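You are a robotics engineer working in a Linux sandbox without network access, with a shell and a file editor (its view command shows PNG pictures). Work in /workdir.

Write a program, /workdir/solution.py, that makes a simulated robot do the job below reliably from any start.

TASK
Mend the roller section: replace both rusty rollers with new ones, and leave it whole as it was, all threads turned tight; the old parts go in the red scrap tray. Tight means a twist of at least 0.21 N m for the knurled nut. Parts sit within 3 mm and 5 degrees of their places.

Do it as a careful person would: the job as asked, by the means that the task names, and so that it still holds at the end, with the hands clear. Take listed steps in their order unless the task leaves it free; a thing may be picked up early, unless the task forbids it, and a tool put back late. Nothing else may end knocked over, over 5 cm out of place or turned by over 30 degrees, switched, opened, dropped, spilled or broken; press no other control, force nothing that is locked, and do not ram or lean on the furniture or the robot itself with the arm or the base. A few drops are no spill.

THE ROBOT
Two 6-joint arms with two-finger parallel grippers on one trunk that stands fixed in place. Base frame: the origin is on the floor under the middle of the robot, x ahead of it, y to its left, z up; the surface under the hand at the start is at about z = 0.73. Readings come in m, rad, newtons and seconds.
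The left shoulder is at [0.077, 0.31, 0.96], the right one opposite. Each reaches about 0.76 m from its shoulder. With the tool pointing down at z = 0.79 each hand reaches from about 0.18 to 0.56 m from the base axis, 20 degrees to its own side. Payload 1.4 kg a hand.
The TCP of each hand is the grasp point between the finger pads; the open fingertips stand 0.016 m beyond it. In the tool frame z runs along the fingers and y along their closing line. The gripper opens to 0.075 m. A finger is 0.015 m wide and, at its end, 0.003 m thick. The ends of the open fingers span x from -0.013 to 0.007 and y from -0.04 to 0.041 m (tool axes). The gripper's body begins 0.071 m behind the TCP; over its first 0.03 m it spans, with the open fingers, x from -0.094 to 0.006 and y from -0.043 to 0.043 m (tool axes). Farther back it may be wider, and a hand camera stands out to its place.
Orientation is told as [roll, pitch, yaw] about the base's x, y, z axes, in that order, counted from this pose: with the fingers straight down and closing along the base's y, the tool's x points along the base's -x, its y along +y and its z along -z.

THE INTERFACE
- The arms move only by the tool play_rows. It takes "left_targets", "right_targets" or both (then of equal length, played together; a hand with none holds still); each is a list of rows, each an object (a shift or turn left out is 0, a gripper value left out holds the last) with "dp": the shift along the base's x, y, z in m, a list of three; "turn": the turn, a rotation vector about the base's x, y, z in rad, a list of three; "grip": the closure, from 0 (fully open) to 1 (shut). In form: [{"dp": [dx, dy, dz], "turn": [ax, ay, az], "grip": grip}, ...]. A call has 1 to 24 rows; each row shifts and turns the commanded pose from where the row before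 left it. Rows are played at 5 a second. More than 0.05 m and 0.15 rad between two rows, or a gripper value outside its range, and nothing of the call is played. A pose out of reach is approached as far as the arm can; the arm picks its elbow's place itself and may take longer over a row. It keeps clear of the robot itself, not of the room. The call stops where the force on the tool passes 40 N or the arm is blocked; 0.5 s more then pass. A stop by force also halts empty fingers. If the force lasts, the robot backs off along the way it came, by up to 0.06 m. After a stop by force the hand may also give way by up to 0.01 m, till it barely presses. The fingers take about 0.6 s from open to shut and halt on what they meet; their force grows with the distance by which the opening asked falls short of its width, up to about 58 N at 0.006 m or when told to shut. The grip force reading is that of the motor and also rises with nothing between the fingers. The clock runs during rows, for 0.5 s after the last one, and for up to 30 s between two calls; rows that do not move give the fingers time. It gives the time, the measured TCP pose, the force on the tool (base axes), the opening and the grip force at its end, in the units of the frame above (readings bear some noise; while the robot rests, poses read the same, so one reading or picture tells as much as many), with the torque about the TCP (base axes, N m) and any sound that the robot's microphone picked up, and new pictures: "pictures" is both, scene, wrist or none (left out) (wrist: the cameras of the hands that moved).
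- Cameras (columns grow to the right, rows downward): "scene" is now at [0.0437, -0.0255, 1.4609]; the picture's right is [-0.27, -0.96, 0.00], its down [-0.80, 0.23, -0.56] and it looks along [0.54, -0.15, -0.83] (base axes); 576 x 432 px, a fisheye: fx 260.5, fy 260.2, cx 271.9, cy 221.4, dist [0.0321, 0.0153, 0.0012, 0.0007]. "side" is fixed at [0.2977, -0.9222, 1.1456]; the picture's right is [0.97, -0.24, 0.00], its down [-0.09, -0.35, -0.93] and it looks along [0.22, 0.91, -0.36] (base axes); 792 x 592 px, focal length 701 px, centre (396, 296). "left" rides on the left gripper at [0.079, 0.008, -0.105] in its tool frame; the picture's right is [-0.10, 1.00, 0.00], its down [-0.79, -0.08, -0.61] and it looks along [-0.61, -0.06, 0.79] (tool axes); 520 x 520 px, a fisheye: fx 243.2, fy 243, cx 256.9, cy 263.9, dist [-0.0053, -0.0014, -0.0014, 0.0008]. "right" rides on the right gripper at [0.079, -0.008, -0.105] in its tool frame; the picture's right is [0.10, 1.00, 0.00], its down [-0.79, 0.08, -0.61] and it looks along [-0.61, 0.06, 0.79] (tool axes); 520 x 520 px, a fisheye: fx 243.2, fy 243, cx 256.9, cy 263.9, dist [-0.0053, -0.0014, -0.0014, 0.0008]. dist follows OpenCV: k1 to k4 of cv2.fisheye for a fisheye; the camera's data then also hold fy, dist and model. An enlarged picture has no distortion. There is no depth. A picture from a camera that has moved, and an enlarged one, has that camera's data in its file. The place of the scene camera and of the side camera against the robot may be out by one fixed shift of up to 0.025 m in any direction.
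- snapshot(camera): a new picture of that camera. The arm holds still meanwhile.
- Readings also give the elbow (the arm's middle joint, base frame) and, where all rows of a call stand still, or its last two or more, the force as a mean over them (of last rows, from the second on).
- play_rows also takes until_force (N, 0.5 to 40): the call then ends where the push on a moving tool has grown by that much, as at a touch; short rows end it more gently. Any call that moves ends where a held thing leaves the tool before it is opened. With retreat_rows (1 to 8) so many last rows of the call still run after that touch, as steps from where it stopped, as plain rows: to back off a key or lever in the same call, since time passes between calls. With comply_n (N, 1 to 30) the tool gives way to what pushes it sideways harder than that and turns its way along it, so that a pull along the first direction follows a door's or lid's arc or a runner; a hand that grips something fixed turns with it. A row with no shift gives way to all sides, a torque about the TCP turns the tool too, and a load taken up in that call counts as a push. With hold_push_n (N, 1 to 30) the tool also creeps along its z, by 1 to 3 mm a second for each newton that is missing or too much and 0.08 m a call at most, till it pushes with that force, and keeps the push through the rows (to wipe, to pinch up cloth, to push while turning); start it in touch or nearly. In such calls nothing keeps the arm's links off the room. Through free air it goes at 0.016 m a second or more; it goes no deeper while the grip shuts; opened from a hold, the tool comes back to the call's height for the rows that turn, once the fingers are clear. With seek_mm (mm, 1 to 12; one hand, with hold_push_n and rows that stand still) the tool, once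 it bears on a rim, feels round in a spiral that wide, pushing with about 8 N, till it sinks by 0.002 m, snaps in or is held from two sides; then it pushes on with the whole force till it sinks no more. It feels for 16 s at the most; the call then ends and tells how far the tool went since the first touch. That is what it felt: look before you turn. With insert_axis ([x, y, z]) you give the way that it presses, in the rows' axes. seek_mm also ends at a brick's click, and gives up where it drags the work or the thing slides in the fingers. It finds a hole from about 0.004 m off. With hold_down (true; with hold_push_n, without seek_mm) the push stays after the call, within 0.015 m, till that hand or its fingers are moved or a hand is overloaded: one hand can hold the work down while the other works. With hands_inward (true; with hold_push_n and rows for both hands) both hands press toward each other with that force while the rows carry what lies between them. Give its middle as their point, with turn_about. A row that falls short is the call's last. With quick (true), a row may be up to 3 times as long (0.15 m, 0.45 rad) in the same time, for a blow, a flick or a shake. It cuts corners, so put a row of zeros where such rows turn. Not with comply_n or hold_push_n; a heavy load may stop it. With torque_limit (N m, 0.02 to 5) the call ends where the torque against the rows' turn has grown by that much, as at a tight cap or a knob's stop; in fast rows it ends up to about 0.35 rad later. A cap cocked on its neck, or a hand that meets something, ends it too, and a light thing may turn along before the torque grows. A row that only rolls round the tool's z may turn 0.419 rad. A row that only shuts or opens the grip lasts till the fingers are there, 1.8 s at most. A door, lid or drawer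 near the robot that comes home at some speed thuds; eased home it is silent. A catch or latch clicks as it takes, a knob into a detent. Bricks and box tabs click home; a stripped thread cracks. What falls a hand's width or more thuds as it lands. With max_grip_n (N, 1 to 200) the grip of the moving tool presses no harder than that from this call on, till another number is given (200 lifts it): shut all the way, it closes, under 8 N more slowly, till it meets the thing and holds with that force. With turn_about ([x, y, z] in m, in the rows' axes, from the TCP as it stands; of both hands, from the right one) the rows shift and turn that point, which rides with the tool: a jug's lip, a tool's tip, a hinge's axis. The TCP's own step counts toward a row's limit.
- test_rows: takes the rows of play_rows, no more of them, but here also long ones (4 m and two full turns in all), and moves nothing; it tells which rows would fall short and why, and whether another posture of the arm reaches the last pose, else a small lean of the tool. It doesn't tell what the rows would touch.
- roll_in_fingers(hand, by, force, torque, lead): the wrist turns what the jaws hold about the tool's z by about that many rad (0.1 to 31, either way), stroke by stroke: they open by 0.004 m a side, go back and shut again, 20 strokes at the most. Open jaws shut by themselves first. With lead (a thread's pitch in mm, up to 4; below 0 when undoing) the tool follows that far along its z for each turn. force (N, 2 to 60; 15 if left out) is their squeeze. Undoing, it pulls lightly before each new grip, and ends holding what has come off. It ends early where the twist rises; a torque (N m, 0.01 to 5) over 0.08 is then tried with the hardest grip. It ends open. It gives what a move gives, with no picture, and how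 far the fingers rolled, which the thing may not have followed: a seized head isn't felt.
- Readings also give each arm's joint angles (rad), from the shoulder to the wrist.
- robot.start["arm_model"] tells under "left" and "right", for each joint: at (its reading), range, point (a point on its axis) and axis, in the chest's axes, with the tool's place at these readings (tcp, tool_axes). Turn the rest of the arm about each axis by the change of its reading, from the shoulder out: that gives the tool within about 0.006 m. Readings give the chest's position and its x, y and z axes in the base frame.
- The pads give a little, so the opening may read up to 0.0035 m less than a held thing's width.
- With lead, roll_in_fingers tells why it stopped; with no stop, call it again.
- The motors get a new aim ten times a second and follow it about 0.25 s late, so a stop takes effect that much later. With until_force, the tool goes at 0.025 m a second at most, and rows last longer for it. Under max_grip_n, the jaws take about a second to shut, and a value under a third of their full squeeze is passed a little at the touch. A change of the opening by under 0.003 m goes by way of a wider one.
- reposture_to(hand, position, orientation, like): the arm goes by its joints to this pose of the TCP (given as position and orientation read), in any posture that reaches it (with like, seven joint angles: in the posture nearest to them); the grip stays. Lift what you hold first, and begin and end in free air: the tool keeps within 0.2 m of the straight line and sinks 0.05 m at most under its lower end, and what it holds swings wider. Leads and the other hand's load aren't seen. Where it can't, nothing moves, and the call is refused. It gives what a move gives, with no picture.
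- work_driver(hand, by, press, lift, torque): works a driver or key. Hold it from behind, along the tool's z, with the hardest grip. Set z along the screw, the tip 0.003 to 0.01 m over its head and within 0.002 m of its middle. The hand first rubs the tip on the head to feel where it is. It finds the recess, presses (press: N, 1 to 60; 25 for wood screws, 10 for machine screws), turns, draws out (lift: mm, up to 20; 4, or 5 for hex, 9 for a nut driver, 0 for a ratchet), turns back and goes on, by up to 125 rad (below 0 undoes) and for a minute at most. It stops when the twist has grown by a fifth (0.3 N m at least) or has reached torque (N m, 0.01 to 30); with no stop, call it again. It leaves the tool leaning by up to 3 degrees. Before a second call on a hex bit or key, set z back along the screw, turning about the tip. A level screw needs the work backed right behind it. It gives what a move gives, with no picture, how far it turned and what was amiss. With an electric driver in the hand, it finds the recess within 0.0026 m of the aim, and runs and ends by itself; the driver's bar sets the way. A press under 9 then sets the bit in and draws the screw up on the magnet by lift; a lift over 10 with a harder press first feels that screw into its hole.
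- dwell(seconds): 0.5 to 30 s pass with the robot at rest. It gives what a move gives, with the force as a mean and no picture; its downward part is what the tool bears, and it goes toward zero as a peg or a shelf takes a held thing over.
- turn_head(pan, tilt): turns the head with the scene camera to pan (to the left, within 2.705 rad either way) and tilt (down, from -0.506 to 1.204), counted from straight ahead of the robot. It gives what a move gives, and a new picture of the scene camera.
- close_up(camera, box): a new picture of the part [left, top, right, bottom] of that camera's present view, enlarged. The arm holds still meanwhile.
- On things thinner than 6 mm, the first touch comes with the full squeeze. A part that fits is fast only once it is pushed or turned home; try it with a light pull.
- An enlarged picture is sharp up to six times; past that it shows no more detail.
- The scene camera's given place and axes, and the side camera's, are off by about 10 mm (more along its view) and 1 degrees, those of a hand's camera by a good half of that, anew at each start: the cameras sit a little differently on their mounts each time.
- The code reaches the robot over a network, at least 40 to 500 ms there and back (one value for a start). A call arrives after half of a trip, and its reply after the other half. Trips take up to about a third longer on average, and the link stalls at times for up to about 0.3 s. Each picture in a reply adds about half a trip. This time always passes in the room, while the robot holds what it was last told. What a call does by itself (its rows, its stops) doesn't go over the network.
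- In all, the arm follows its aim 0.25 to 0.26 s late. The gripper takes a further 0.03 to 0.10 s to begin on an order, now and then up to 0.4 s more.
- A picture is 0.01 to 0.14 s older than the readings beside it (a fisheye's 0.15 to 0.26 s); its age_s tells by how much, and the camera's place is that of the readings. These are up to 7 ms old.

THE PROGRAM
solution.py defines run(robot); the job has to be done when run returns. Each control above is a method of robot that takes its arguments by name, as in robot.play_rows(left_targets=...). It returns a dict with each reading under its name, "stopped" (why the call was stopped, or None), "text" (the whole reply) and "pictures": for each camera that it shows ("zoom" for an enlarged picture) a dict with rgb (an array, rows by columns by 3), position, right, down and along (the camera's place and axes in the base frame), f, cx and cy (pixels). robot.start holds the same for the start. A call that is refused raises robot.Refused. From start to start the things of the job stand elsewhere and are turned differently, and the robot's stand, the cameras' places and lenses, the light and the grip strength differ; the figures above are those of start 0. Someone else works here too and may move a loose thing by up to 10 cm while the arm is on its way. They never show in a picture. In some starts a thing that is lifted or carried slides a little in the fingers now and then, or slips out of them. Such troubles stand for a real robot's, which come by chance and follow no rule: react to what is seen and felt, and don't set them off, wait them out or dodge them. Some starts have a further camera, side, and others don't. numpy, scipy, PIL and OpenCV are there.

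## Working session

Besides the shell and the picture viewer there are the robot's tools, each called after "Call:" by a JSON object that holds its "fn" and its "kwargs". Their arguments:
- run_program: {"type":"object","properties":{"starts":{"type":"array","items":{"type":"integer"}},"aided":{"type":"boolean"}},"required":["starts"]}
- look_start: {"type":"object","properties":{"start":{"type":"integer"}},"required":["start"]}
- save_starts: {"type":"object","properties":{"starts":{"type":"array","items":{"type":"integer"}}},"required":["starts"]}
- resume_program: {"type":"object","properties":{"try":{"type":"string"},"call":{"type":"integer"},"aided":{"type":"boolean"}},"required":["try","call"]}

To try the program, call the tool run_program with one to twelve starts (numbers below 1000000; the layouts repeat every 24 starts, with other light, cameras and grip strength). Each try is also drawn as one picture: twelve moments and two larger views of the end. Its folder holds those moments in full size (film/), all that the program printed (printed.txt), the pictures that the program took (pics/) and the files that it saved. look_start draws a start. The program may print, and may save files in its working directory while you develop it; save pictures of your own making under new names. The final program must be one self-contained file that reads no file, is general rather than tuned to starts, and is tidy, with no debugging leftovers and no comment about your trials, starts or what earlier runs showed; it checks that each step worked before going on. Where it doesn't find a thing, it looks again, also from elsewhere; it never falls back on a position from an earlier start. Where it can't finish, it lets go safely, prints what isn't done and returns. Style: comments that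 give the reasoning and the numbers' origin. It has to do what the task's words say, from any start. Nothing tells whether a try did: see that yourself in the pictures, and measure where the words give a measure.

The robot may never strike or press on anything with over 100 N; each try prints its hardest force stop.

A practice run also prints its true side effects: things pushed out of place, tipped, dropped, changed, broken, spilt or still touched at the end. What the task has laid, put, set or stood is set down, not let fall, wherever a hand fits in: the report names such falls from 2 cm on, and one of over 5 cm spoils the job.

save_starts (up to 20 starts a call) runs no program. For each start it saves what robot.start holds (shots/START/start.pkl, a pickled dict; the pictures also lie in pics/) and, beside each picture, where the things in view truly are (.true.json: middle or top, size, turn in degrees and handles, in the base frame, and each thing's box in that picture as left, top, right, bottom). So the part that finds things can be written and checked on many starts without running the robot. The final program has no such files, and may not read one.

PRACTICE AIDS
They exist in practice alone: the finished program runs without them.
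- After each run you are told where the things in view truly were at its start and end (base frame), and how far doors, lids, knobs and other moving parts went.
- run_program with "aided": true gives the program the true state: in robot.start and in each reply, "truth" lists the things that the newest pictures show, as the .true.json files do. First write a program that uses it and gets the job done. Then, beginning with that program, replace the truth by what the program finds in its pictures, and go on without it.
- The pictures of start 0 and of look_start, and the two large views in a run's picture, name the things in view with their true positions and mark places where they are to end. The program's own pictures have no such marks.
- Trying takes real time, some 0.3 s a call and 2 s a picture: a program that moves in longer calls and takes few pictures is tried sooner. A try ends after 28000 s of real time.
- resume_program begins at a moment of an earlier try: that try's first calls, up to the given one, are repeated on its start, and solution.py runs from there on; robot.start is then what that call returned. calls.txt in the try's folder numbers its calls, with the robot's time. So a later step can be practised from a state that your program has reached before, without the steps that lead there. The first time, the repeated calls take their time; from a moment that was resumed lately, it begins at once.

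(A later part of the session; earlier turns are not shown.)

```bash
cd /workdir && cat src/p60_job.py
```

```text
# ---- The repair ----

def feel_in(arm, goal):
    """Takes the held part past the ledges over its seat by touch, since the pictures may mislead by more than its
    play. It dabs where the seat most likely is; each dab that is stopped rules out the places around it. Returns
    where the seat then most likely is, and where to aim for it, given how the arm drifts."""
    thing, level = arm.held, rot(Z * heading(goal[:3, 0]))
    if thing.kind is BAR:
        # It is the lower end of the hole that has to meet the stud, also if the bar is rolled.
        goal = pose(BAR_HEIGHT / 2 * (goal[:3, 2] - Z)) @ goal
    # Where the seat may truly be: along the part, which is the way that the camera looks, across it, and turned.
    seats = np.random.default_rng(0).standard_t(5, (1500, 3)) * (0.002, 0.0009, 0.005)
    belief, drift, guided = np.ones(len(seats)), np.zeros(3), np.zeros(3, bool)

    def at(offset, height):
        return moved(goal, np.r_[level @ (*offset[:2], height), 0, 0, offset[2]])

    def landing(reach):
        arm.rest()
        off = between(goal, thing.T)
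        return np.r_[off[:3] @ level[:, :2], off[5]], off[2] + reach * abs(thing.T[2, 0])

    for ledge, reach, play, push in thing.kind.grip.ledges:
        nearness = np.exp(-0.5 * (((seats[:400, None] - seats) / np.minimum(play, (0.002, 0.002, 0.006))) ** 2).sum(2))
        top, margin = ledge, 0.005 if push else 0.003
        for count in range(10 if guided.any() else 24):
            aim = seats[(nearness @ belief).argmax()]
            over, under = (at(aim - drift, ledge + height) @ inv(arm.grasp) for height in (0.002, -0.007))
            arm.follow(arm.run_up(arm.cal.angles(over)) + arm.line(over, under, 0.015), 1, free=False)
            landed, height = landing(reach)
            if push and height > top - margin:
                # An outstretched arm is so soft that the dab itself presses with hardly a newton.
                arm.follow([arm.cal.angles(under)], 3, free=False, push=push)
                height = landing(reach)[1]
            fits = np.exp(-np.linalg.norm((seats - landed) / play, axis=1) ** 4)
            if height < top - margin:
                belief *= fits + 0.01
                break
            # A dab that is stopped also tells the ledge's height better than a picture, and where the arm drifts.
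            belief *= 1 - 0.9 * fits
            top = np.clip(height, top, ledge + 0.003)
            drift += ~guided * (landed - aim) / min(count + 1.4, 3)
        else:
            raise Setback(f"the {thing.kind.name} did not find its seat")
        # From here on this ledge guides the part, in the directions in which it leaves little play.
        guided = np.array(play) < 0.005
        seats[:, guided] = np.average(seats, 0, belief)[guided]
    seat = np.average(seats, 0, belief)
    return at(seat, 0), at(seat - drift, 0)


def centre_axle(arm, seat):
    """Draws a roller along its axle to the middle of its play, which is as wide as the 3 mm allowed."""
    T, axis = arm.tool, seat[:3, 0]
    for _ in range(4):
        off = (arm.held.T[:3, 3] - seat[:3, 3]) @ axis
        if abs(off) < 0.0008:
            break
        T = pose(-off * axis) @ T
        arm.glide(T, 0.01, free=False)


def binds(thing, T):
    """Whether the tool at T twists a bar against its stud and pins, which let it roll by 6 degrees at most."""
    return thing.kind is BAR and np.linalg.norm(thing.T[:2, 3] - thing.home[:2, 3]) < 0.008 and abs(T[2, 1]) > 0.11


def work_loose(arm):
    """Draws a bar off its stud although it binds. The pull (N) grows only while the bar stays, and the aim keeps
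    just ahead of it, since the soft arm leaps when it comes free."""
    start, risen, pull = arm.tool, 0.0, 0.0
    while risen < STUD_TOP - RAIL_TOP and pull < 13:
        arm.glide(raised(start, risen + 0.008), 0.03, free=False, push=-pull)
        before, risen = risen, max(risen, arm.tool[2, 3] - start[2, 3])
        pull += 2 * (risen < before + 0.003)


STAGES = FIND, UNSCREW, OPEN, SCRAP, FIT, CLOSE, TIGHTEN, CLEAR = (
    "finding the parts", "taking the nuts off", "taking the bars off", "putting the rusty rollers in the tray",
    "fitting the new rollers", "putting the bars back", "screwing the nuts tight", "clearing the hands")


class Job(Bench):
    """The moves of the repair. Each step starts from what is known, so that it can be begun again at any point."""

    def attempt(self, step, *args):
        """Does a step, with new tries after setbacks. A fit or a plan that has no solution counts as one."""
        for arm in self.arms:
            arm.aim, arm.shunned = None, []
        for self.setbacks in range(12):
            try:
                if self.setbacks:
                    self.recover()
                return step(*args)
            except (Setback, self.robot.Refused, ValueError) as setback:
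                reason = str(setback)
        raise GiveUp(reason)

    def recover(self):
        """Brings the working hand into free air, with its load if it still has it."""
        for arm in self.out:
            aim, arm.aim = arm.aim, None
            if aim is not None:
                arm.shunned.append(aim)
            arm.rest()
            start = arm.tool[:3, 3]
            at_work = aim is not None and np.linalg.norm(start - aim[:3, 3]) < 0.045
            if arm.held and arm.width < arm.held.kind.grip.size / 2:
                self.write_off(arm)
            if arm.held and at_work:
                above = raised(aim, arm.held.kind.grip.lift)
                with contextlib.suppress(Setback):
                    arm.glide(above, 0.03, free=False)
                arm.rest()
                if arm.tool[2, 3] < min(start[2] + 0.01, above[2, 3] - 0.025):
                    # What keeps the load from rising also bears it.
                    self.write_off(arm)
            arm.squeeze = FULL_SQUEEZE
            if arm.held:
                arm.set_width(0.0)
            elif arm.reply[arm.name + "_gripper_force"] > 5:
                arm.set_width(min(arm.width + 0.018, FULL_OPENING))
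            if at_work and not arm.held:
                arm.glide(aim @ BACK, 0.04, free=False)
            if arm.tool[2, 3] < TABLE_Z + 0.12:
                above = lifted(arm, arm.q, 0.05)
                arm.follow(route(arm, above, arm.width, []) + arm.run_up(above))

    def write_off(self, arm):
        """The hand no longer carries its load, which has to be looked for."""
        arm.held.lost = True
        arm.carry(None)

    def holder(self, thing):
        return next((arm for arm in self.arms if arm.held is thing), None)

    def reach(self, arm, thing, T):
        """Puts the open fingers around a thing at the tool pose T, which follows the thing if that is a little off.
        False if something has been moved by more, so that the way has to be planned anew."""
        grip, before, arm.aim = thing.kind.grip, thing.T, T
        self.go(arm, T @ BACK, grip.opening)
        view = self.look(arm)
        changed = self.changes(view, T[:3, 3], thing)
        if not thing.seated or thing.kind is NUT:
            self.locate(view, thing)
        if changed or miss(before, thing.T, grip.span) > 0.006:
            return False
        T = thing.T @ inv(before) @ T
        if binds(thing, T):
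            # The twist grows with the hold's depth, so the fingertips stop just above the bar's middle.
            lowest = apply(T, [(x, 0, FINGER[0, 0]) for x in FINGER[0, 1:3]])[:, 2].min()
            T = T @ pose(Z * (thing.T[2, 3] + 0.001 - lowest) / T[2, 2])
        arm.settle(T @ BACK, 0.004, 0.03)
        thing.handled = True
        arm.glide(T, 0.04)
        if miss(arm.tool, T, 0.03) < 0.013:
            arm.settle(T, 0.002, 0.03)
        if miss(arm.tool, T, 0.03) > 0.005:
            raise Setback(f"the fingers did not get around the {thing.kind.name}")
        return True

    def seize(self, arm, thing):
        """Grips a thing and lifts it clear; one that sticks is let be."""
        grip, start, was, binding = thing.kind.grip, arm.tool, (thing.T, thing.seated), binds(thing, arm.tool)
        # A hard squeeze would force the hand's lean on a bar that can't follow it, and a light one lets it slip.
        arm.press(36 if binding else FULL_SQUEEZE)
        if not grip.fits(arm.width - 0.003 * binding):
            raise Setback(f"the fingers did not close on the {thing.kind.name}")
        arm.carry(thing)
        thing.seated, above = False, raised(arm.tool, grip.lift)
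        if binding:
            work_loose(arm)
        arm.glide(above, 0.03, free=False)
        arm.rest()
        if thing.T[2, 3] - was[0][2, 3] < 0.35 * grip.lift:
            arm.glide(start, 0.03, free=False)
            self.let_go(arm)
            thing.T, thing.seated = was
            raise Setback(f"the {thing.kind.name} sticks")
        if binding:
            arm.press(FULL_SQUEEZE)
        shape = thing.solids
        if thing.kind is BAR:
            # A bar is 2 mm higher than wide, and the pads give by less than 1 mm on it.
            thing.solids = BAR_ON_SIDE if arm.width > grip.size + 0.0007 else BAR.solids
        self.check_grasp(arm)
        if thing.solids is BAR_ON_SIDE is not shape:
            raise Setback("the bar lies on its side")

    def in_section(self, thing, T):
        return clearance(T[None], thing.kind.grip.balls, [self.frame])[0] < 0.004

    def on_mat(self, thing):
        return thing.T[2, 3] < TABLE_Z + thing.kind.rest + 0.008

    def lower(self, arm, goals, costs):
        """Sets the held thing down at the best of some poses. False if none is in reach, and None if something
        there has been moved. A place where it doesn't go down is kept free from then on."""
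        thing, grip = arm.held, arm.held.kind.grip
        # Fingertips that only just touch the table do no harm, so the poses are tried 3 mm higher.
        cost = strain(arm, raised(goals, 0.003) @ inv(arm.grasp), grip, self.bodies(thing), costs)
        if not np.isfinite(cost.min()):
            return False
        goal = goals[cost.argmin()]
        above, arm.aim = raised(goal, grip.lift), goal @ inv(arm.grasp)
        self.go(arm, above @ inv(arm.grasp))
        if self.changes(self.check_grasp(arm), goal[:3, 3], thing):
            return None
        seat = None
        if self.in_section(thing, goal):
            seat, goal = feel_in(arm, goal)
        else:
            arm.settle(above @ inv(arm.grasp), 0.003, grip.span)
        arm.glide(raised(goal, -0.002) @ inv(arm.grasp), 0.025, free=False, rest=1)
        arm.glide(raised(goal, -0.002) @ inv(arm.grasp), 0.025, free=False, push=3.0)
        arm.rest()
        off = thing.T[:3, 3] - goal[:3, 3]
        if seat is not None and grip is BAR_GRIP and off[2] > 0.004 and np.hypot(*off[:2]) < 0.006:
            self.jiggle(arm, raised(goal, 0.007) @ inv(arm.grasp))
        elif off[2] > 0.005:
            self.reserved[object()] = thing.at(goal)
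            raise Setback(f"the {thing.kind.name} did not go down into its place")
        elif seat is not None and grip is ROLLER_GRIP:
            centre_axle(arm, seat)
        return True

    def jiggle(self, arm, T):
        """Loosens the fingers from a bar that is on its stud but has caught on the pins, and nudges it to and fro
        around the tool pose T. So it stands upright and slides over them by its own weight."""
        bar, middle = arm.held, arm.cal.angles(T)
        arm.cal.load = 0.0
        arm.set_width(BAR_GRIP.size + 0.006)
        # A nudge is 8 mm, or less where that would take a big swing of an outstretched arm.
        nudge = arm.cal.angles(T @ pose(0.001 * Y)) - middle
        nudge *= min(8, 0.1 / np.abs(nudge).max())
        for side in (0, 1, -1, 1, -1, 0):
            arm.follow(list(np.linspace(arm.posture, middle + side * nudge, 4)[1:]), 1, free=False)
        bar.T = bar.home
        arm.carry(bar)

    def let_go(self, arm):
        """Opens the fingers from a thing that has been set down, and draws them back."""
        thing, arm.squeeze = arm.held, FULL_SQUEEZE
        arm.carry(None)
        thing.T = squared(thing.T, unit(np.cross(Z, thing.T[:3, 0])))
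        arm.set_width(thing.kind.grip.opening)
        arm.glide(arm.tool @ BACK, 0.06)

    def places(self, thing, step=0.015, turn=15):
        """Free places on the mat for a thing; near ones are the cheaper."""
        kept_free = [body for owner, body in self.reserved.items() if owner is not thing]
        poses, costs = spots(thing, self.mat, self.bodies(thing) + kept_free, step, turn)
        if not len(poses):
            raise Setback(f"there is no room on the mat for the {thing.kind.name}")
        costs += 5 * np.linalg.norm(poses[:, :3, 3] - thing.T[:3, 3], axis=1)
        costs += 20 * np.maximum(0, np.min([np.linalg.norm(poses[:, :2, 3] - arm.chain.base[:2], axis=1)
                                            for arm in self.arms], 0) - 0.45)
        costs += 0.5 * (1 - poses[:, :3, 0] @ thing.T[:3, 0])
        kept = np.argsort(costs)[:300]
        return poses[kept], costs[kept]

    def rake(self, thing, touches, push):
        """Draws a thing sideways over the mat with shut fingertips, which press on it with this push (N)."""
        cost, arm, start, end = raking(self.arms, thing, thing.T, self.mat, self.bodies(thing), touches)
        if np.isfinite(cost):
            self.go(arm, start @ BACK, 0.0)
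            self.look(arm)
            arm.settle(start @ BACK, 0.003, 0.03)
            arm.glide(start, 0.04)
            thing.lost = True
            for T in (start, end):
                arm.glide(T, 0.025, free=False, push=push)
            arm.glide(raised(arm.tool, 0.05), 0.05, free=False)

    def plan(self, thing, goals, costs):
        """The arm and the tool pose to take a thing with, and where that arm is to put it: at the goals if one arm
        can do it all, else at a stop from which either can take it on."""
        grip, obstacles = thing.kind.grip, self.bodies(thing)
        thing.T = raised(thing.T, max(0, rest_height(thing.kind, thing.T, self.beneath(thing)) - thing.T[2, 3]))
        options = []
        for arm in self.arms:
            cost, tools = best_holds(arm, grip, thing.T[None], [0], goals, obstacles)
            cost += costs + (arm not in self.out)
            options.append((cost.min(), arm, tools[cost.argmin()], goals, costs))
        # A way that strains the arm badly is worse than a second pick, which counts as 6.
        if min(option[0] for option in options) > 12:
            stops, onward = self.places(thing, 0.04, 30)
            empty = self.empty_seats(thing) if grip is ROLLER_GRIP else []
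            stops, onward = np.array([*stops, *empty]), np.r_[onward, np.zeros(len(empty))]
            onward += 6 + np.min([best_holds(arm, grip, goals, costs, stops, obstacles)[0] for arm in self.arms], 0)
            for arm in self.arms:
                cost, tools = best_holds(arm, grip, thing.T[None], [0], stops, obstacles)
                options.append(((cost + onward).min(), arm, tools[(cost + onward).argmin()], stops, onward))
        best = min(options, key=lambda option: option[0])
        if not np.isfinite(best[0]):
            if self.on_mat(thing) and clearance(thing.T[None], grip.balls, self.bodies(thing, ROOM))[0] < 0.03:
                # It lies too close to something. The farther behind it the fingertips get, the better they hook it.
                self.rake(thing, [(share * grip.size, lean, lean / 30 - 4 * share)
                                  for share in (0, 0.25, 0.5, 0.75) for lean in (0, 15, 30)], 8.0)
            raise Setback(f"no way was found to move the {thing.kind.name}")
        return best[1:]

    def move(self, thing, choose_goals, done):
        """Takes a thing toward the poses that `choose_goals` gives with their costs, until it is seen to be `done`."""
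        grip, stuck = thing.kind.grip, self.setbacks % 3 == 0 < self.setbacks and self.holder(thing)
        for _ in range(10):
            self.search(thing)
            arm = self.holder(thing)
            if arm is None and done(thing):
                return
            stops, costs = goals, _ = choose_goals(thing)
            if arm is None:
                arm, T, stops, costs = self.plan(thing, goals, costs)
                if not self.reach(arm, thing, T):
                    continue
                self.seize(arm, thing)
            # After three setbacks, a thing still in the hand is put on the mat, to be taken with another hold.
            down = (arm is not stuck) and self.lower(arm, *variants(grip, stops, costs))
            stuck = None
            if down is False:
                down = self.lower(arm, *variants(grip, *self.places(thing, 0.03, 30)))
            if down is False:
                raise Setback(f"the {thing.kind.name} can't be set down as it is held")
            if down:
                self.let_go(arm)
                self.locate(self.look(arm), thing)
        raise Setback(f"the {thing.kind.name} did not get to its place")

    def reserve(self, bars):
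        """Keeps places free for both bars, lest the first one or a nut is parked where it leaves no room."""
        options = []
        for bar in bars:
            poses, costs = self.places(bar)
            others = self.bodies(bar, *self.all_of(NUT))
            costs += np.min([best_holds(arm, BAR_GRIP, bar.T[None], [0], poses, others)[0] for arm in self.arms], 0)
            options.append((poses, np.minimum(costs, 99)))
        (firsts, first_costs), (seconds, second_costs) = options
        gaps = np.array([clearance(seconds, BAR_GRIP.balls, [bars[0].at(T)], 0.06) for T in firsts])
        total = first_costs[:, None] + second_costs + np.where(gaps > 0.02, (0.025 / gaps.clip(0.02)) ** 2, 99)
        i, j = np.unravel_index(total.argmin(), total.shape)
        self.reserved = {bars[0]: bars[0].at(firsts[i]), bars[1]: bars[1].at(seconds[j])}

    def park(self, thing):
        """Lays a part on the mat, clear of the section."""
        self.move(thing, self.places, lambda thing: self.on_mat(thing) and not self.in_section(thing, thing.T))
        self.reserved.pop(thing, None)

    def scrap(self, roller):
        """Lays an old roller in the tray, after a close look at where that is."""
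        tray, olds = self.all_of(TRAY)[0], self.all_of(OLD_ROLLER)

        def inside(thing):
            """Both ends of the axle are within the walls and under their rim."""
            return np.all(np.abs(apply(inv(tray.T) @ thing.T, (-0.1 * X, 0.1 * X))) < (0.121, 0.076, 0.04))

        def goals(thing):
            poses, costs = tray_places(self.arms, tray, self.bodies(thing), not any(map(inside, olds)))
            if not len(poses):
                raise Setback("there is no room in the tray")
            return poses, costs

        if self.holder(roller) is None:
            self.search(tray)
            self.locate(self.look_at(tray.T[:3, 3], self.varied((0.0, 0.6, -0.6))[0]), tray)
        self.move(roller, goals, inside)

    def stand_up(self, bar):
        """Lays a bar that is on its side where there is room, and tips it over. Fingertips that draw it by the middle
        of its top only make it slide, so they try places near the front edge until it has moved on by about its
        width. The next grip tells whether it really went over."""
        touches = [(-ahead, 15, 0) for ahead in (0.0055, 0.004, 0.007, 0.005)]

        def goals(thing):
            poses, costs = (each[:80] for each in self.places(thing, 0.03, 30))
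            sweeps = [raking(self.arms, thing, T, self.mat, self.bodies(thing), touches[:1])[0] for T in poses]
            return poses, costs + np.minimum(sweeps, 30)

        self.move(bar, goals, self.on_mat)
        bar.solids, before = BAR.solids, bar.T
        for touch in touches:
            self.rake(bar, [touch], 11.0)
            self.search(bar)
            if abs(apply(inv(before), bar.T[:3, 3])[1]) > 0.012:
                break

    def centre(self, roller):
        """Measures where a roller sits along its axle, and takes hold of it again if it is near an end of its play."""
        arm, T = self.plan(roller, roller.home[None], np.zeros(1))[:2]
        self.go(arm, T @ BACK, ROLLER_GRIP.opening)
        for limit in (0.0017, 0.0017, 0.002, 0.0023):
            off = self.end_float(self.look(arm), roller)
            if abs(off) < limit:
                break
            if self.reach(arm, roller, T):
                arm.press(FULL_SQUEEZE)
                roller.T = roller.home @ pose(off * X)
                arm.carry(roller)
                centre_axle(arm, roller.home)
                self.let_go(arm)

    def seat(self, part):
        """Puts a part in its place in the section and makes sure that it sits there."""
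        if part.solids is BAR_ON_SIDE:
            self.stand_up(part)
        self.move(part, lambda thing: (thing.home[None], np.zeros(1)), lambda thing: misfit(thing) < 1)
        if part.kind is not BAR:
            self.centre(part)
        part.seated = True
        if part.kind is BAR:
            part.T = part.home

    def wrench(self, nut):
        """The arm, hold and headings that suit a nut's stud best."""
        options = [(*turning(arm, nut.home[:3, 3], self.bodies(nut)), arm) for arm in self.arms]
        _, grasp, window, arm = max(options, key=lambda option: option[0] + (option[3] in self.out))
        if grasp is None:
            raise GiveUp("a nut is out of reach")
        return Wrench(arm, nut, grasp, window)

    def wrench_on(self, nut):
        """A hand around a nut that is on its stud."""
        wrench = self.wrench(nut)
        if not self.reach(wrench.arm, nut, wrench.nut_at(wrench.middle, wrench.turns) @ wrench.grasp):
            raise Setback("the nut is not as it was")
        wrench.gauge()
        return wrench

    def take_off(self, nut):
        """Unscrews a nut and lays it on the mat."""
        self.search(nut)
        if nut.seated:
            wrench = self.wrench_on(nut)
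            wrench.undo()
            self.check_grasp(wrench.arm)
        self.park(nut)

    def fetch(self, nut, wrench):
        """Takes a nut with the hold that is to turn it. One that lies where that hold doesn't fit, or is held in
        another way, is first laid in the open."""
        def holds(poses):
            return strain(wrench.arm, poses[:, None] @ NUT_GRIP.alike @ wrench.grasp, NUT_GRIP, self.bodies(nut))

        def goals(thing):
            poses, costs = self.places(thing, 0.03)
            return poses, costs + holds(poses).min(1)

        self.move(nut, goals, lambda thing: np.isfinite(holds(thing.T[None]).min()))
        nut.T = nut.T @ NUT_GRIP.alike[holds(nut.T[None]).argmin()]
        if not self.reach(wrench.arm, nut, nut.T @ wrench.grasp):
            raise Setback("the nut has been moved")
        self.seize(wrench.arm, nut)

    def put_on(self, nut):
        """Brings a nut to its stud and starts it on the thread."""
        wrench = self.wrench(nut)
        arm = wrench.arm
        if arm.held is not nut or np.linalg.norm(arm.grasp[:3, 2] - wrench.grasp[2, :3]) > 0.15:
            self.fetch(nut, wrench)
        starts = np.array([wrench.nut_at(a, THREAD_TURNS) for a in np.linspace(wrench.middle, wrench.last, 4)])
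        if not self.lower(arm, starts, 0.1 * np.arange(4)):
            raise Setback("the nut can't be brought over its stud")
        self.check_grasp(arm)
        off = nut.T[:3, 3] - starts[0, :3, 3]
        if off[2] > 0.003 or abs(off @ arm.tool[:3, 1]) > 0.003:
            raise Setback("the nut did not slip over its stud")
        arm.carry(None)
        # The stud now holds the nut, so where that is felt to be is surer than any picture.
        nut.seated, wrench.turns, wrench.centre[:2] = True, THREAD_TURNS, nut.T[:2, 3]
        return wrench

    def screw_on(self, nut):
        """Screws a nut tight, and looks whether it is down on its bar, since a crossed thread also feels tight."""
        self.search(nut)
        wrench = self.wrench_on(nut) if nut.seated else self.put_on(nut)
        wrench.do_up()
        wrench.swing(wrench.middle)
        wrench.arm.glide(wrench.arm.tool @ BACK, 0.06)
        self.locate(self.look(wrench.arm), nut)
        if misfit(nut) > 0.8:
            self.wrench_on(nut).undo()
            raise Setback("the nut jammed above its seat")

    def put_down(self, arm):
        """Lowers the hand until its load stands on something, and lets go."""
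        while arm.held:
            before = arm.tool
            with contextlib.suppress(Setback):
                arm.glide(raised(before, -0.012), 0.025, free=False)
            if before[2, 3] - arm.tool[2, 3] < 0.004:
                self.let_go(arm)

    def abandon(self):
        """Sets down what a hand still holds, on the mat or else right under it, and takes the hands away."""
        steps = [step for arm in self.arms if arm.held for step in ((self.park, arm.held), (self.put_down, arm))]
        for step in steps + [(self.stow, arm) for arm in self.arms]:
            with contextlib.suppress(GiveUp):
                self.attempt(*step)

    def steps(self):
        """The repair as (stage, step, arguments); the parts are known after the first step."""
        yield FIND, self.survey
        for arm in sorted(self.arms, key=lambda arm: -np.linalg.norm(self.frame.T[:3, 3] - arm.chain.base)):
            yield FIND, self.calibrate, arm
        for thing in self.spares + self.all_of(TRAY):
            yield FIND, self.search, thing
        nuts, bars, olds = (self.all_of(kind) for kind in (NUT, BAR, OLD_ROLLER))
        yield FIND, self.reserve, bars
        for nut in nuts:
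            yield UNSCREW, self.take_off, nut
        for bar in bars:
            yield OPEN, self.park, bar
        for old in olds:
            yield SCRAP, self.scrap, old
        if self.spares[0].home is None:
            # The seats are in the order of v, so the spares' ways don't cross.
            self.spares.sort(key=lambda spare: apply(inv(self.frame.T), spare.T[:3, 3])[1])
        for spare, old in zip(self.spares, olds):
            spare.home = old.home
            yield FIT, self.seat, spare
        for bar in bars[::-1]:
            yield CLOSE, self.seat, bar
        for nut in nuts[::-1]:
            yield TIGHTEN, self.screw_on, nut
        for arm in self.arms:
            yield CLEAR, self.stow, arm


def run(robot):
    """Does the steps in turn; if one can't be done, sets down what is held and tells what is left."""
    job = Job(robot)
    for stage, *step in job.steps():
        try:
            job.attempt(*step)
        except GiveUp as reason:
            job.abandon()
            print(f"Stopped: {reason}. Not done: {', '.join(STAGES[STAGES.index(stage):])}.")
            return
    print("Both rusty rollers are replaced and in the scrap tray, and both nuts are tight.")
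```

```bash
cd /workdir && cat src/p58_bench.py src/p25_find.py
```

```text
# ---- Keeping track of the table ----

class GiveUp(Exception):
    """A step can't be done."""


class Bench:
    """What is known of the things on the table, and the looking that keeps it true."""

    # The square of the table that the arms can reach.
    MIDDLE, HALF = np.array([0.45, 0.08]), 0.7

    def __init__(self, robot):
        self.robot = robot
        self.arms = [Arm(robot, name) for name in ("right", "left")]
        self.out = list(self.arms)
        self.fixtures, self.things, self.spares, self.reserved = [ROOM], [], [], {}
        self.frame, self.mat = None, None
        self.scene_fix = np.eye(4)
        self.setbacks = 0

    def bodies(self, *without):
        return [b for b in self.fixtures + [t for t in self.things if not t.lost] if b not in without]

    def all_of(self, kind):
        return [t for t in self.things if t.kind is kind]

    def varied(self, choices):
        """The choices in an order that changes with each setback, so that a new try looks from elsewhere."""
        return np.roll(choices, -self.setbacks)

    def travel(self, arm, q, width=None):
        run_up = arm.run_up(q)
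        arm.follow(route(arm, run_up[0], max(arm.width, width or 0), self.bodies(arm.held)) + run_up[1:], width=width)

    def stow(self, arm):
        """Swings an arm out to its own side, where it is clear of the other one and of the scene camera's view."""
        if arm in self.out:
            yaw = np.sign(arm.chain.base[1]) * np.radians(75)
            place = arm.chain.base + rot(Z * yaw) @ (0.33, 0, 0.08)
            self.travel(arm, arm.cal.angles(pose(place, tool_axes(yaw, 0.26))))
            self.out.remove(arm)

    def go(self, arm, T, width=None):
        """Takes a tool to a pose over the table; only one arm is there at a time."""
        for other in self.arms:
            if other is not arm:
                self.stow(other)
        self.out = [arm]
        self.travel(arm, arm.cal.angles(T), width)

    def enlarged(self, whole, points):
        pixels = whole.project(points)
        corners = np.clip([pixels.min(0), pixels.max(0)], 0, np.array(whole.rgb.shape[1::-1]) - 1).astype(int)
        view = View(self.robot.close_up(camera="scene", box=corners.ravel().tolist())["pictures"]["zoom"])
        view.T = self.scene_fix @ view.T
        return view

    def scene(self):
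        """The whole table from the head, and enlarged views of its right, middle and left."""
        for arm in self.arms:
            self.stow(arm)
        whole = View(self.robot.turn_head(pan=float(self.varied((0.1, -0.1, 0.3))[0]), tilt=1.0)["pictures"]["scene"])
        whole.T = self.scene_fix @ whole.T
        return [whole] + [self.enlarged(whole, [(x, y, TABLE_Z) for x in (0.15, 0.45, 0.8) for y in ys])
                          for ys in ((-0.65, -0.15), (-0.25, 0.3), (0.2, 0.8))]

    def find_section(self, views):
        """Finds the section by its yellow bars. That it stands level on the table also corrects the scene camera."""
        score, F = TopView(views, TABLE_Z + 0.06, self.MIDDLE, self.HALF).matches(FRAME_PATTERN, HALF_TURN, 1)[0]
        F[2, 3] = TABLE_Z
        if F[:2, 0] @ F[:2, 3] < 0:
            F = F @ turned(Z * np.pi)
        view = self.enlarged(views[0], apply(F, [(u, v, 0.03) for u in (-0.16, 0.16) for v in (-0.22, 0.22)]))
        fixed = [Body(frame_solids(), F)] + [Thing(BAR, F @ seat, True) for seat in BAR_SEATS]
        motion, share, _ = fit(view, fixed, [], F[:3, 3], spread((0.012, 0.012, 0.015), (1, 1, 2)))
        F = motion @ F
        rust = [colour_share(view, Thing(OLD_ROLLER, F @ seat), []) for seat in ROLLER_SEATS]
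        # The rusty rollers are the two that show the most rust, and even the lesser must clearly show it.
        if score < 0.35 or share < 0.4 or sorted(rust)[2] < 0.3:
            raise Setback("the roller section was not found")
        parts = [Thing(OLD_ROLLER if r >= sorted(rust)[2] else NEW_ROLLER, F @ seat, True)
                 for r, seat in zip(rust, ROLLER_SEATS)]
        parts += [Thing(kind, F @ seat, True) for kind, seats in ((BAR, BAR_SEATS), (NUT, NUT_SEATS)) for seat in seats]
        frame = Body(frame_solids(), F)
        motion = fit(view, [frame, *parts], [], F[:3, 3], spread(0.005, 1), np.zeros(6))[0]
        F = motion @ F
        level = moved(np.eye(4), np.r_[0, 0, 0, np.cross(F[:3, 2], Z)], view.T[:3, 3])
        level = raised(level, TABLE_Z - apply(level, F[:3, 3])[2])
        for body in (frame, *parts):
            body.home = body.T = level @ motion @ body.T
        for each in views:
            each.T = level @ each.T
        self.scene_fix, self.frame = level @ self.scene_fix, frame
        self.fixtures, self.things = [ROOM, frame], parts

    def survey(self):
        """Finds the section, the mat and the loose things from the head."""
        views = self.scene()
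        self.find_section(views)
        self.mat = Mat(views, self.MIDDLE, self.HALF, self.frame.T[:3, 3])
        # The leaflet stands behind the section and faces the robot; it is only an obstacle.
        top = TopView(views, TABLE_Z, apply(self.frame.T, (0.18, 0, 0)), 0.4, self.bodies(ROOM))
        score, T = top.matches(LEAFLET_PATTERN, heading(self.frame.T[:3, 0]) + np.radians(np.arange(-24, 25, 3)), 1)[0]
        if score > 0.3:
            self.fixtures.append(Body(leaflet_solids(), T))
        loose = [Thing(kind, self.frame.T, lost=True) for kind in (TRAY, CRADLE, NEW_ROLLER, NEW_ROLLER)]
        self.things += loose
        self.spares = loose[2:]
        # Spares cover a part of their cradle and are raised by it, so these get a second look.
        for thing in loose + loose[1:]:
            self.spot(thing, views, self.MIDDLE, self.HALF)
        self.mat.survey(self.bodies(ROOM))

    def others(self, thing):
        """What may hide a thing in a picture."""
        return self.bodies(thing, ROOM) + [arm.body() for arm in self.out]

    def empty_seats(self, thing):
        """The places in the section that such a thing fits and that no other one fills."""
        seats = {NUT_GRIP: NUT_SEATS, BAR_GRIP: BAR_SEATS, ROLLER_GRIP: ROLLER_SEATS}.get(thing.kind.grip, [])
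        taken = [t.T[:3, 3] for t in self.things if t.kind.grip is thing.kind.grip and t is not thing and not t.lost]
        return [T for T in (self.frame.T @ seat for seat in seats)
                if all(np.linalg.norm(place - T[:3, 3]) > 0.02 for place in taken)]

    def beneath(self, thing):
        """What a thing may lie in; a nut would not show in the black cradle."""
        return [t for t in self.things if t.kind.bed and t is not thing and not t.lost
                and (t.kind, thing.kind) != (CRADLE, NUT)]

    def hunt(self, thing, views, centre, half):
        """The pose in which these views show a thing in a square of the table, or None, and its share of edges."""
        beneath = self.beneath(thing)
        known = [body for body in self.others(thing) if body not in beneath]
        T, share = hunt(views, thing, known, beneath, centre, half, self.mat)
        # A thing that looks the same both ways round has most likely turned the lesser way.
        return (T @ turned(Z * np.pi) if T is not None and T[:3, 0] @ thing.T[:3, 0] < 0 else T), share

    def spot(self, thing, views, centre, half):
        """Hunts for a thing in these views; True if it was found."""
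        T = self.hunt(thing, views, centre, half)[0]
        if T is not None:
            thing.T, thing.lost = T, False
        return T is not None

    def seated_sighting(self, view, thing):
        """A part's pose and share of edges if the view shows it in one of its seats, or above that on the stud or
        the pins; else None and 0. A bar's edges look much alike from the front, so it has to fit clearly better
        on the pins than on the rail to count as caught there."""
        ways = {NUT: [(0.003, ON_STUD, 0)], BAR: [(0, ON_RAIL, 0.12), (PIN_TOP - RAIL_TOP, None, 0)]}
        best = None, 0.0
        for seat in self.empty_seats(thing):
            for height, doubt, favour in ways.get(thing.kind, [(0, None, 0)]):
                T, share = refine(view, Thing(thing.kind, raised(seat, height)), self.others(thing), doubt)
                near = np.all(np.abs(T[:3, 3] - seat[:3, 3]) < (0.004, 0.004, 0.013))
                if near and share + favour > max(best[1], 0.6):
                    best = T, share + favour
        return best

    def spot_seated(self, thing, view):
        T = self.seated_sighting(view, thing)[0]
        if T is not None:
            thing.T, thing.lost, thing.seated = T, False, thing.kind is NUT
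        return T is not None

    def look(self, arm, mount=False):
        """A picture from a hand. The section, where it shows, corrects the arm's calibration."""
        view = arm.look()
        if mount and not arm.learn_mount(view):
            raise Setback("the fingers were not seen")
        section = [self.frame] + [t for t in self.things if t.seated]
        view.placed = arm.learn_pose(view, section, self.bodies(ROOM, *section))
        return view

    def look_at(self, point, swing, arm=None, mount=False):
        """Takes a hand to where its camera sees a point, and looks."""
        arm = arm or self.nearest_arm(point)
        T = vantage(arm, point, swing, self.bodies())
        if T is None:
            raise Setback("there is no place to look from")
        self.go(arm, T, FULL_OPENING)
        return self.look(arm, mount)

    def calibrate(self, arm):
        """Views of the section from three sides tell the arm's errors apart, and may show what it hid before."""
        arm.cal = Calibration(arm.chain, arm.cal.mount)
        for i, swing in enumerate(self.varied((0.0, 0.9, -0.9))):
            view = self.look_at(self.frame.T[:3, 3], swing, arm, i == 0)
            if not view.placed:
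                raise Setback(f"the {arm.name} hand's camera did not find the section")
            for thing in self.things:
                if thing.lost and thing.kind is not CRADLE and i > 0:
                    self.spot(thing, [view], self.frame.T[:3, 3], 0.35)

    def nearest_arm(self, point):
        return min(self.arms, key=lambda arm: np.linalg.norm(point - arm.chain.base))

    def sighting(self, view, thing):
        """A thing's pose in a hand's view, or None, and the share of its edges found there. A loose thing may
        have been moved by a hand's width."""
        T, share = refine(view, thing, self.others(thing), ON_STUD if thing.seated and thing.kind is NUT else None)
        best = T if share else None, share
        if thing.kind is BAR and not thing.seated and np.linalg.norm(thing.T[:3, 3] - thing.home[:3, 3]) < 0.03:
            best = max(best, self.seated_sighting(view, thing), key=lambda option: option[1])
        if best[1] < 0.7 and not thing.seated:
            other = self.hunt(thing, [view], thing.T[:3, 3], 0.28)
            if other[0] is not None and other[1] >= 1.1 * best[1]:
                best = other
        return best

    def locate(self, view, thing):
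        """Corrects a thing's pose by a view that has to show it."""
        T = self.sighting(view, thing)[0]
        if T is None:
            thing.lost, thing.seated = True, False
            raise Setback(f"the {thing.kind.name} is not where it was")
        thing.T = T

    def end_float(self, view, roller):
        """How far a roller in its slots is off along its axle. A view shows only one of its ends well, which misleads
        by a millimetre; its neighbours, which were never out of their places, tell which way."""
        def shifts(rollers):
            fits = [(t, *refine(view, Thing(t.kind, t.home), self.others(t), IN_SLOTS)) for t in rollers]
            return [apply(inv(t.home), T[:3, 3])[0] for t, T, share in fits if share > 0.45]

        own = shifts([roller])
        if not own:
            return apply(inv(roller.home), roller.T[:3, 3])[0]
        beside = [t for t in self.all_of(NEW_ROLLER) if not t.handled and apart(roller.home, t) < 0.08]
        return own[0] - np.mean(shifts(beside) or 0)

    def changes(self, view, point, but):
        """Whether the view shows that one of the loose things around a point has been moved, which is noted.
        Things that are half hidden or seen at under 25 degrees are too easily mistaken, and are left as they are."""
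        changed = False
        for thing in self.things:
            sight = thing.T[:3, 3] - view.T[:3, 3]
            if thing is but or thing.seated or thing.lost or np.linalg.norm(thing.T[:3, 3] - point) > 0.25:
                continue
            if unit(sight)[2] < -0.42 and len(showing(view, thing, self.others(thing))) > 120:
                T, share = self.sighting(view, thing)
                # A fit is the less exact the farther off the thing is, and the cradle's edges are faint.
                doubt = 0.004 + 0.05 * np.linalg.norm(sight) + 0.005 * (thing.kind is CRADLE)
                if share > 0.65 and apart(T, thing) > doubt and np.linalg.norm(T[:3, 3] - thing.T[:3, 3]) < 0.14:
                    thing.T, changed = T, True
        return changed

    def search(self, thing):
        """Looks for a thing if it is lost: around its last place, from the head, then all over the mat."""
        def found_near(point, swing):
            view = self.look_at(point, swing)
            return self.spot_seated(thing, view) or self.spot(thing, [view], point, 0.35)

        if not thing.lost or any(found_near(thing.T[:3, 3], swing) for swing in self.varied((0.0, 0.8, -0.8))):
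            return
        if self.spot(thing, self.scene(), self.MIDDLE, self.HALF):
            return
        places = [apply(self.frame.T, (u, v, 0)) for v in (-0.4, -0.15, 0.15, 0.4) for u in (-0.15, 0.1)]
        if not any(found_near(place, 0.0) for place in places):
            raise GiveUp(f"a {thing.kind.name} could not be found")

    def check_grasp(self, arm):
        """Measures how the held thing sits in the fingers, and returns the view. The fingers keep it centred and
        square between them; it has slid only if a wider search fits clearly better than its last place does."""
        thing, view = arm.held, self.look(arm)
        tool, others = arm.tool, self.others(thing)
        thing.T = squared(thing.T, tool[:3, 1])
        thing.T = pose(-tool[:3, 1] * apply(inv(tool), thing.T[:3, 3])[1]) @ thing.T
        best = np.eye(4), 0.0
        for scale, first, margin in ((0.5, np.zeros(6), 0), (1, None, 0.06), (2.5, None, 0.12)):
            root = scale * spread(*thing.kind.grip.slide, tool) + spread(0.0006, 0.4, tool)
            root[:3] += np.cross(root[3:].T, thing.T[:3, 3] - tool[:3, 3]).T
            motion, share, _ = fit(view, [thing], others, thing.T[:3, 3], root, first)
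            if share - margin > best[1]:
                best = motion, share - margin
            if best[1] > 0.8:
                break
        if best[1] < 0.35:
            raise Setback(f"the {thing.kind.name} does not show in the fingers as it should")
< truncated lines 282-299 >
...stack([seen[seen[:, 2] > 4.2], (-0.23, -0.03, 4.9)])
    counts, reds, blues = np.histogram2d(*seen.T[:2], (25, 20), ((-0.54, -0.04), (-0.24, 0.16)))
    counts = cv2.blur(counts, (3, 3))
    peaks = np.argwhere((counts == cv2.dilate(counts, np.ones((5, 5)))) & (counts >= 0.2 * counts.max()))
    i, j = min(peaks, key=sum)
    mat = seen[np.abs(seen[:, :2] - (reds[i] + 0.01, blues[j] + 0.01)).max(1) < 0.05]
    red, blue, light = np.moveaxis(image - np.median(mat, 0).astype(np.float32), -1, 0)

    def within(a, low, high):
        return np.clip(0.5 + np.minimum(a - low, high - a) / 0.05, 0, 1)

    # In strong light the top of a bar is burnt out to white.
    burnt = (view.rgb[..., :2] > np.maximum(0.97 * view.rgb[..., :2].max((0, 1)), 225)).all(-1)
    return {TABLE: within(red, -0.09, 0.09) * within(blue, -0.09, 0.08),
            YELLOW: np.maximum(within(red, 0.14, 0.47) * within(blue, -9, -0.13), np.float32(0.8) * burnt),
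            RUST: within(red, 0.46, 0.8) * within(blue, -0.5, -0.06),
            BLUE: within(red, -9, 0.05) * within(blue, 0.22, 9),
            STEEL: within(red, 0.08, 0.42) * within(blue, -0.15, 0.2) * within(light + 4 * (0.1 - blue), -0.25, 9),
            DARK: within(red, 0.05, 0.34) * within(red + blue, 0.21, 0.65) * within(light, -9, -0.04),
            RED: within(red - 2 * np.clip(-blue, -0.1, 0.1), 0.72, 9) * within(blue, -0.3, 0.3)}


class TopView:
    """A square of the level z as the views show it, later views over earlier ones. Each stuff's map runs from -1
    (not that) to 1, and is 0 where the level is out of sight, behind one of the `known` bodies, or over one
    that may look the same."""

    def __init__(self, views, z, centre, half, known=()):
        self.cell, self.z = max(0.002, half / 160), z
        steps = np.arange(-half, half, self.cell)
        self.points = np.stack(np.broadcast_arrays(centre[0] + steps, centre[1] + steps[:, None], z), -1)
        self.maps = {}
        for view in views:
            pixels = view.project(self.points)
            seen = view.shows(pixels) & ((self.points - view.T[:3, 3]) @ view.T[:3, 2] > 0.01)
            for stuff, image in colour_classes(view).items():
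                self.maps[stuff] = np.where(seen, 2 * view.sample(pixels, image) - 1, self.maps.get(stuff, 0))
        eye = views[0].T[:3, 3]
        depth, shown, _ = (a.reshape(self.points.shape[:2])
                           for a in cast(eye, unit(self.points.reshape(-1, 3) - eye), known))
        behind = depth < np.linalg.norm(self.points - eye, axis=-1)
        for stuff, image in self.maps.items():
            hidden = behind | (np.isin(shown, (stuff, MIRROR)) & np.isfinite(depth))
            self.maps[stuff] = np.float32(image * (cv2.dilate(np.uint8(hidden), np.ones((3, 3))) == 0))

    def matches(self, pattern, turns, count):
        """The best few places for a pattern of (stuff, weight, xs, ys) rectangles, as (score, pose)."""
        size = int(max(np.hypot(np.abs(xs).max(), np.abs(ys).max()) for _, _, xs, ys in pattern) / self.cell) + 2
        gx, gy = np.meshgrid(*[np.arange(-size, size + 1) * self.cell] * 2)
        scores = []
        for yaw in turns:
            x, y = gx * np.cos(yaw) + gy * np.sin(yaw), gy * np.cos(yaw) - gx * np.sin(yaw)
            kernels = {}
            for stuff, weight, xs, ys in pattern:
                inside = (x >= min(xs)) & (x <= max(xs)) & (y >= min(ys)) & (y <= max(ys))
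                kernels[stuff] = kernels.get(stuff, 0) + weight * inside / max(inside.sum(), 1)
            scores.append(sum(cv2.filter2D(self.maps[stuff], -1, kernel, borderType=cv2.BORDER_CONSTANT)
                              for stuff, kernel in kernels.items()))
        score, best = np.max(scores, 0), np.argmax(scores, 0)
        found = []
        for _ in range(count):
            i = np.unravel_index(score.argmax(), score.shape)
            T = pose(self.points[i], rot(Z * turns[best[i]]))
            found.append((score[i], T))
            score[np.all(np.abs(apply(inv(T), self.points)[..., :2]) < (0.6 * size * self.cell, 0.03), -1)] = -9
        return found


def patch(stuff, x, y, gap):
    """A rectangle of one stuff with half sizes x and y, and other stuff around it from `gap` on."""
    return [(stuff, 0.5, (-x, x), (-y, y))] + [
        part for s in (-1, 1) for part in ((stuff, -0.18, (-x, x), (s * (y + gap), s * (y + gap + 0.012))),
                                           (stuff, -0.07, (s * (x + gap), s * (x + gap + 0.02)), (-y, y)))]


# From above, the section is two yellow strips with some rust between them, and the leaflet a notch in the mat.
HALF_TURN = np.radians(np.arange(0, 180, 4))
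FRAME_PATTERN = [(RUST, 0.3, (-0.07, 0.07), (-0.125, 0.125))] + [
    part for u in (-RAIL_U, RAIL_U) for part in ((YELLOW, 0.5, (u - 0.008, u + 0.008), (-0.16, 0.16)),
                                                 (YELLOW, -0.1, (u - 0.01, u + 0.01), (0.165, 0.2)),
                                                 (YELLOW, -0.1, (u - 0.01, u + 0.01), (-0.2, -0.165)))]
LEAFLET_PATTERN = [(TABLE, -0.4, (0, 0.03), (-0.21, 0.21)), (TABLE, 0.3, (-0.025, 0), (-0.21, 0.21)),
                   (TABLE, 0.15, (0, 0.03), (0.22, 0.26)), (TABLE, 0.15, (0, 0.03), (-0.26, -0.22))]


class Kind:
    """A sort of thing: its solids, its origin's height when it lies on the table, the level and pattern by which
    a top view shows it, how far (m, degrees; in its own axes) it may be from such a match, and how it is held or
    by how much its `bed` raises what lies in it."""

    def __init__(self, name, solids, rest, level, pattern, doubt, grip=None, turns=HALF_TURN, bed=0.0):
        self.name, self.solids, self.rest, self.level = name, solids, rest, level
        self.pattern, self.doubt, self.grip, self.turns, self.bed = pattern, doubt, grip, turns, bed


# How far (m, degrees) a part may be from its believed pose: one that sits in its place has only its play, while one
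# that lies on others may slope.
ON_STUD = (0.0006, 0.0006, 0.003), (0.5, 0.5, 0)
ON_RAIL = (0.0007, 0.0007, 0.002), (1, 1, 0.5)
IN_SLOTS = (0.002, 0.0006, 0.0003), (0, 0.15, 0.3)
ASLANT = (0.008, 0.005, 0.008), (0, 5, 3)
ROLLER_DOUBT = (0.007, 0.004, 0.005), (0, 3, 3)
NEW_ROLLER_PATTERN = patch(STEEL, 0.076, 0.015, 0.009) + [(BLUE, -0.4, (-0.06, 0.06), (-0.015, 0.015))] + [
    (BLUE, 0.2, (s * 0.072, s * 0.098), (-0.018, 0.018)) for s in (-1, 1)]
NUT = Kind("nut", nut_solids(), KNOB_Z, 0.016, patch(DARK, 0.011, 0.011, 0.013),
           ((0.004, 0.004, 0.002), (1, 1, 0)), NUT_GRIP, [0.0])
BAR = Kind("bar", bar_solids(), BAR_HEIGHT / 2, 0.014, patch(YELLOW, 0.158, 0.008, 0.012),
           ((0.007, 0.004, 0.002), (0.5, 0.5, 2)), BAR_GRIP)
OLD_ROLLER = Kind("rusty roller", roller_solids(True), 0.02, 0.024, patch(RUST, 0.078, 0.018, 0.006), ROLLER_DOUBT,
                  ROLLER_GRIP)
NEW_ROLLER = Kind("new roller", roller_solids(False), 0.02, 0.026, NEW_ROLLER_PATTERN, ROLLER_DOUBT, ROLLER_GRIP)
TRAY = Kind("scrap tray", tray_solids(), 0, 0.025, patch(RED, 0.123, 0.078, 0.012),
            ((0.008, 0.008, 0.0005), (0.3, 0.3, 3)), bed=0.003)
CRADLE = Kind("cradle", cradle_solids(), 0, 0.014, patch(DARK, 0.07, 0.075, 0.008),
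              ((0.007, 0.007, 0.002), (0.5, 0.5, 4)), bed=0.008)


class Thing(Body):
    """A loose thing. It is `seated` while it is a part of the section, `lost` while its place is unknown, and
    `handled` once fingers have been around it; a part's `home` is its pose in the whole section."""

    def __init__(self, kind, T, seated=False, lost=False):
        super().__init__(kind.solids, T)
        self.kind, self.seated, self.lost, self.handled, self.home = kind, seated, lost, False, None


def showing(view, thing, others):
    """Of 400 places within a thing's bounds, the pixels at which the view should show its main stuff."""
    points = apply(thing.T, thing.low + np.random.default_rng(0).random((400, 3)) * (thing.high - thing.low))
    pixels = view.project(points)
    _, stuff, owner = cast(view.T[:3, 3], unit(points - view.T[:3, 3]), [thing, *others])
    return pixels[(owner == 0) & (stuff == thing.solids[0].stuff) & view.shows(pixels)]


def colour_share(view, thing, others):
    """The share of what the view should show of a thing that has its main colour; 0 if it shows too little."""
    pixels = showing(view, thing, others)
    return view.sample(pixels[None], colour_classes(view)[thing.solids[0].stuff]).mean() if len(pixels) > 25 else 0.0


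def refine(view, thing, others, doubt=None):
    """The thing's pose fitted to the view near where it is believed to be, and the share of its edges found
    there, which is 0 if it isn't there. The usual prior also allows for some error in the camera's place."""
    root = spread(*doubt, thing.T) if doubt else np.hstack([spread(*thing.kind.doubt, thing.T),
                                                            spread((0.003, 0.003, 0.0005), 0)[:, :3]])
    motion, share, _ = fit(view, [thing], others, thing.T[:3, 3], root)
    if thing.kind is BAR and share < 0.7 and thing.T[2, 3] < TABLE_Z + BAR_HEIGHT:
        # A bar on the mat may have been tipped over.
        tipped = Body(BAR.solids if thing.solids is BAR_ON_SIDE else BAR_ON_SIDE, thing.T)
        other = fit(view, [tipped], others, thing.T[:3, 3], root)
        if other[1] > share + 0.15:
            motion, share, _ = other
    T = motion @ thing.T
    # Gleam can spoil a thing's colour and a like background its edges, so either may make up for the other.
    return T, share if share > 0.35 and share + 0.7 * colour_share(view, thing.at(T), others) > 0.8 else 0.0


def rest_height(kind, T, beneath):
    """The height of a loose thing at the place T, where it may lie in one of the things `beneath`."""
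    beds = [b.kind.bed for b in beneath if np.all(np.abs(apply(inv(b.T), T[:3, 3])[:2]) < b.high[:2] - 0.01)]
    return TABLE_Z + kind.rest + max(beds, default=0) * (kind.grip is not None)


def can_lie(kind, T, known, beneath):
    """Whether a part could rest so: its axis passes through nothing thicker than a stud, and something is close
    under each of its halves."""
    if kind.grip is None:
        return True
    spine, balls = np.outer(np.linspace(-1, 1, 80), (kind.grip.span, 0, 0, 0)), kind.grip.balls
    sunk = (pose(-0.008 * Z) @ T)[None]
    return clearance(T[None], spine, known)[0] > -0.0045 and all(
        clearance(sunk, balls[side * balls[:, 0] >= 0], [ROOM, *known, *beneath])[0] < 0 for side in (-1, 1))


def candidates(views, kind, lift, known, beneath, centre, half, mat):
    """Where the views show the colours of a thing that lies `lift` above the mat, as (score, pose, the best view)."""
    top = TopView(views, TABLE_Z + kind.level + lift, centre, half, known)
    twins = [body for body in known if getattr(body, "kind", None) is kind]
    for score, T in top.matches(kind.pattern, kind.turns, 4):
        seeing = [view for view in views if view.shows(view.project(T[:3, 3]), 5)]
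        T[2, 3] = rest_height(kind, T, beneath) + lift
        if score < 0.2 or not seeing or not (mat.holds(T[:3, 3]) or kind is TRAY):
            continue
        if any(np.linalg.norm(twin.T[:2, 3] - T[:2, 3]) < 0.02 for twin in twins):
            continue
        if lift and clearance(T[None], kind.grip.balls, known + beneath)[0] > 0.015:
            continue
        view = max(seeing, key=lambda v: v.f[0] * v.shows(v.project(apply(T, kind.solids[0].corners))).mean())
        # What bears a long thing also hides where its ends are.
        for slide in (0, -0.035, 0.035) if lift and kind is not NUT else (0,):
            yield score, T @ pose(slide * X), view


def hunt(views, thing, known, beneath, centre, half, mat):
    """Where the views show such a thing on the mat around a place, apart from the `known` bodies and maybe on
    those `beneath`, and the share of its edges found; None unless a candidate's edges bear it out or its colours
    are beyond doubt. A part that may have slipped from a hand can also lie aslant on the rails or the rollers."""
    # The colours' score and the edges' share each run up to 1; the lifts are the heights of a rail and of a bar.
    kind, best = thing.kind, (0.92, None, 0.0)
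    for lift in (0, 0.033, 0.06) if thing.handled else (0,):
        for score, T, view in candidates(views, kind, lift, known, beneath, centre, half, mat):
            fitted, share = refine(view, Thing(kind, T), known + beneath, ASLANT if lift else None)
            if share and lift:
                fitted, share = refine(view, Thing(kind, fitted), known + beneath, ASLANT)
            if share:
                # The distance is the least sure part of a fit, and nothing sinks into what it lies on.
                ray = fitted[:3, 3] - view.T[:3, 3]
                T = pose(ray * max(0, T[2, 3] - lift - fitted[2, 3]) / ray[2]) @ fitted
            if score + share > best[0] and (share > 0.6 or not lift) and can_lie(kind, T, known, beneath):
                best = score + share, T, share
        if best[2] > 0.7:
            break
    return best[1:]


class Mat:
    """The green mat that the work lies on: its outline, and how far each place on it is from unknown things."""

    def __init__(self, views, centre, half, section):
        self.views, self.centre, self.half = views, centre, half
        top = TopView(views, TABLE_Z, centre, half)
        self.cell, self.points = top.cell, top.points
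        green = cv2.morphologyEx((top.maps[TABLE] > 0).astype(np.uint8), cv2.MORPH_OPEN, np.ones((3, 3)))
        _, labels, stats, _ = cv2.connectedComponentsWithStats(green)
        # The things on the mat may cut it into pieces, so all but the crumbs count that reach to near the section;
        # what lies farther off may be the floor.
        areas = stats[:, cv2.CC_STAT_AREA]
        near = np.unique(labels[(labels > 0) & (np.linalg.norm(self.points - section, axis=-1) < 0.35)])
        pieces = near[areas[near] > 0.04 * areas[near].max()] if len(near) else [0]
        self.hull = ConvexHull(self.points[np.isin(labels, pieces)][:, :2]).equations
        self.survey([])

    def holds(self, points):
        return (points[..., :2] @ self.hull[:, :2].T + self.hull[:, 2]).max(-1) < 0

    def survey(self, known):
        """What `known` bodies hide counts as free, since they are kept clear of by their own shapes."""
        seen = TopView(self.views, TABLE_Z, self.centre, self.half, known).maps[TABLE]
        free = cv2.morphologyEx(np.uint8(seen >= 0), cv2.MORPH_CLOSE, np.ones((4, 4))) * self.holds(self.points)
        self.space = cv2.distanceTransform(free.astype(np.uint8), cv2.DIST_L2, 5) * self.cell

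    def room(self, points):
        """How far these points are from the mat's edge and from unknown things on it."""
        cells = np.round((points[..., :2] - self.points[0, 0, :2]) / self.cell).astype(int).clip(0, len(self.space) - 1)
        return self.space[cells[..., 1], cells[..., 0]]
```

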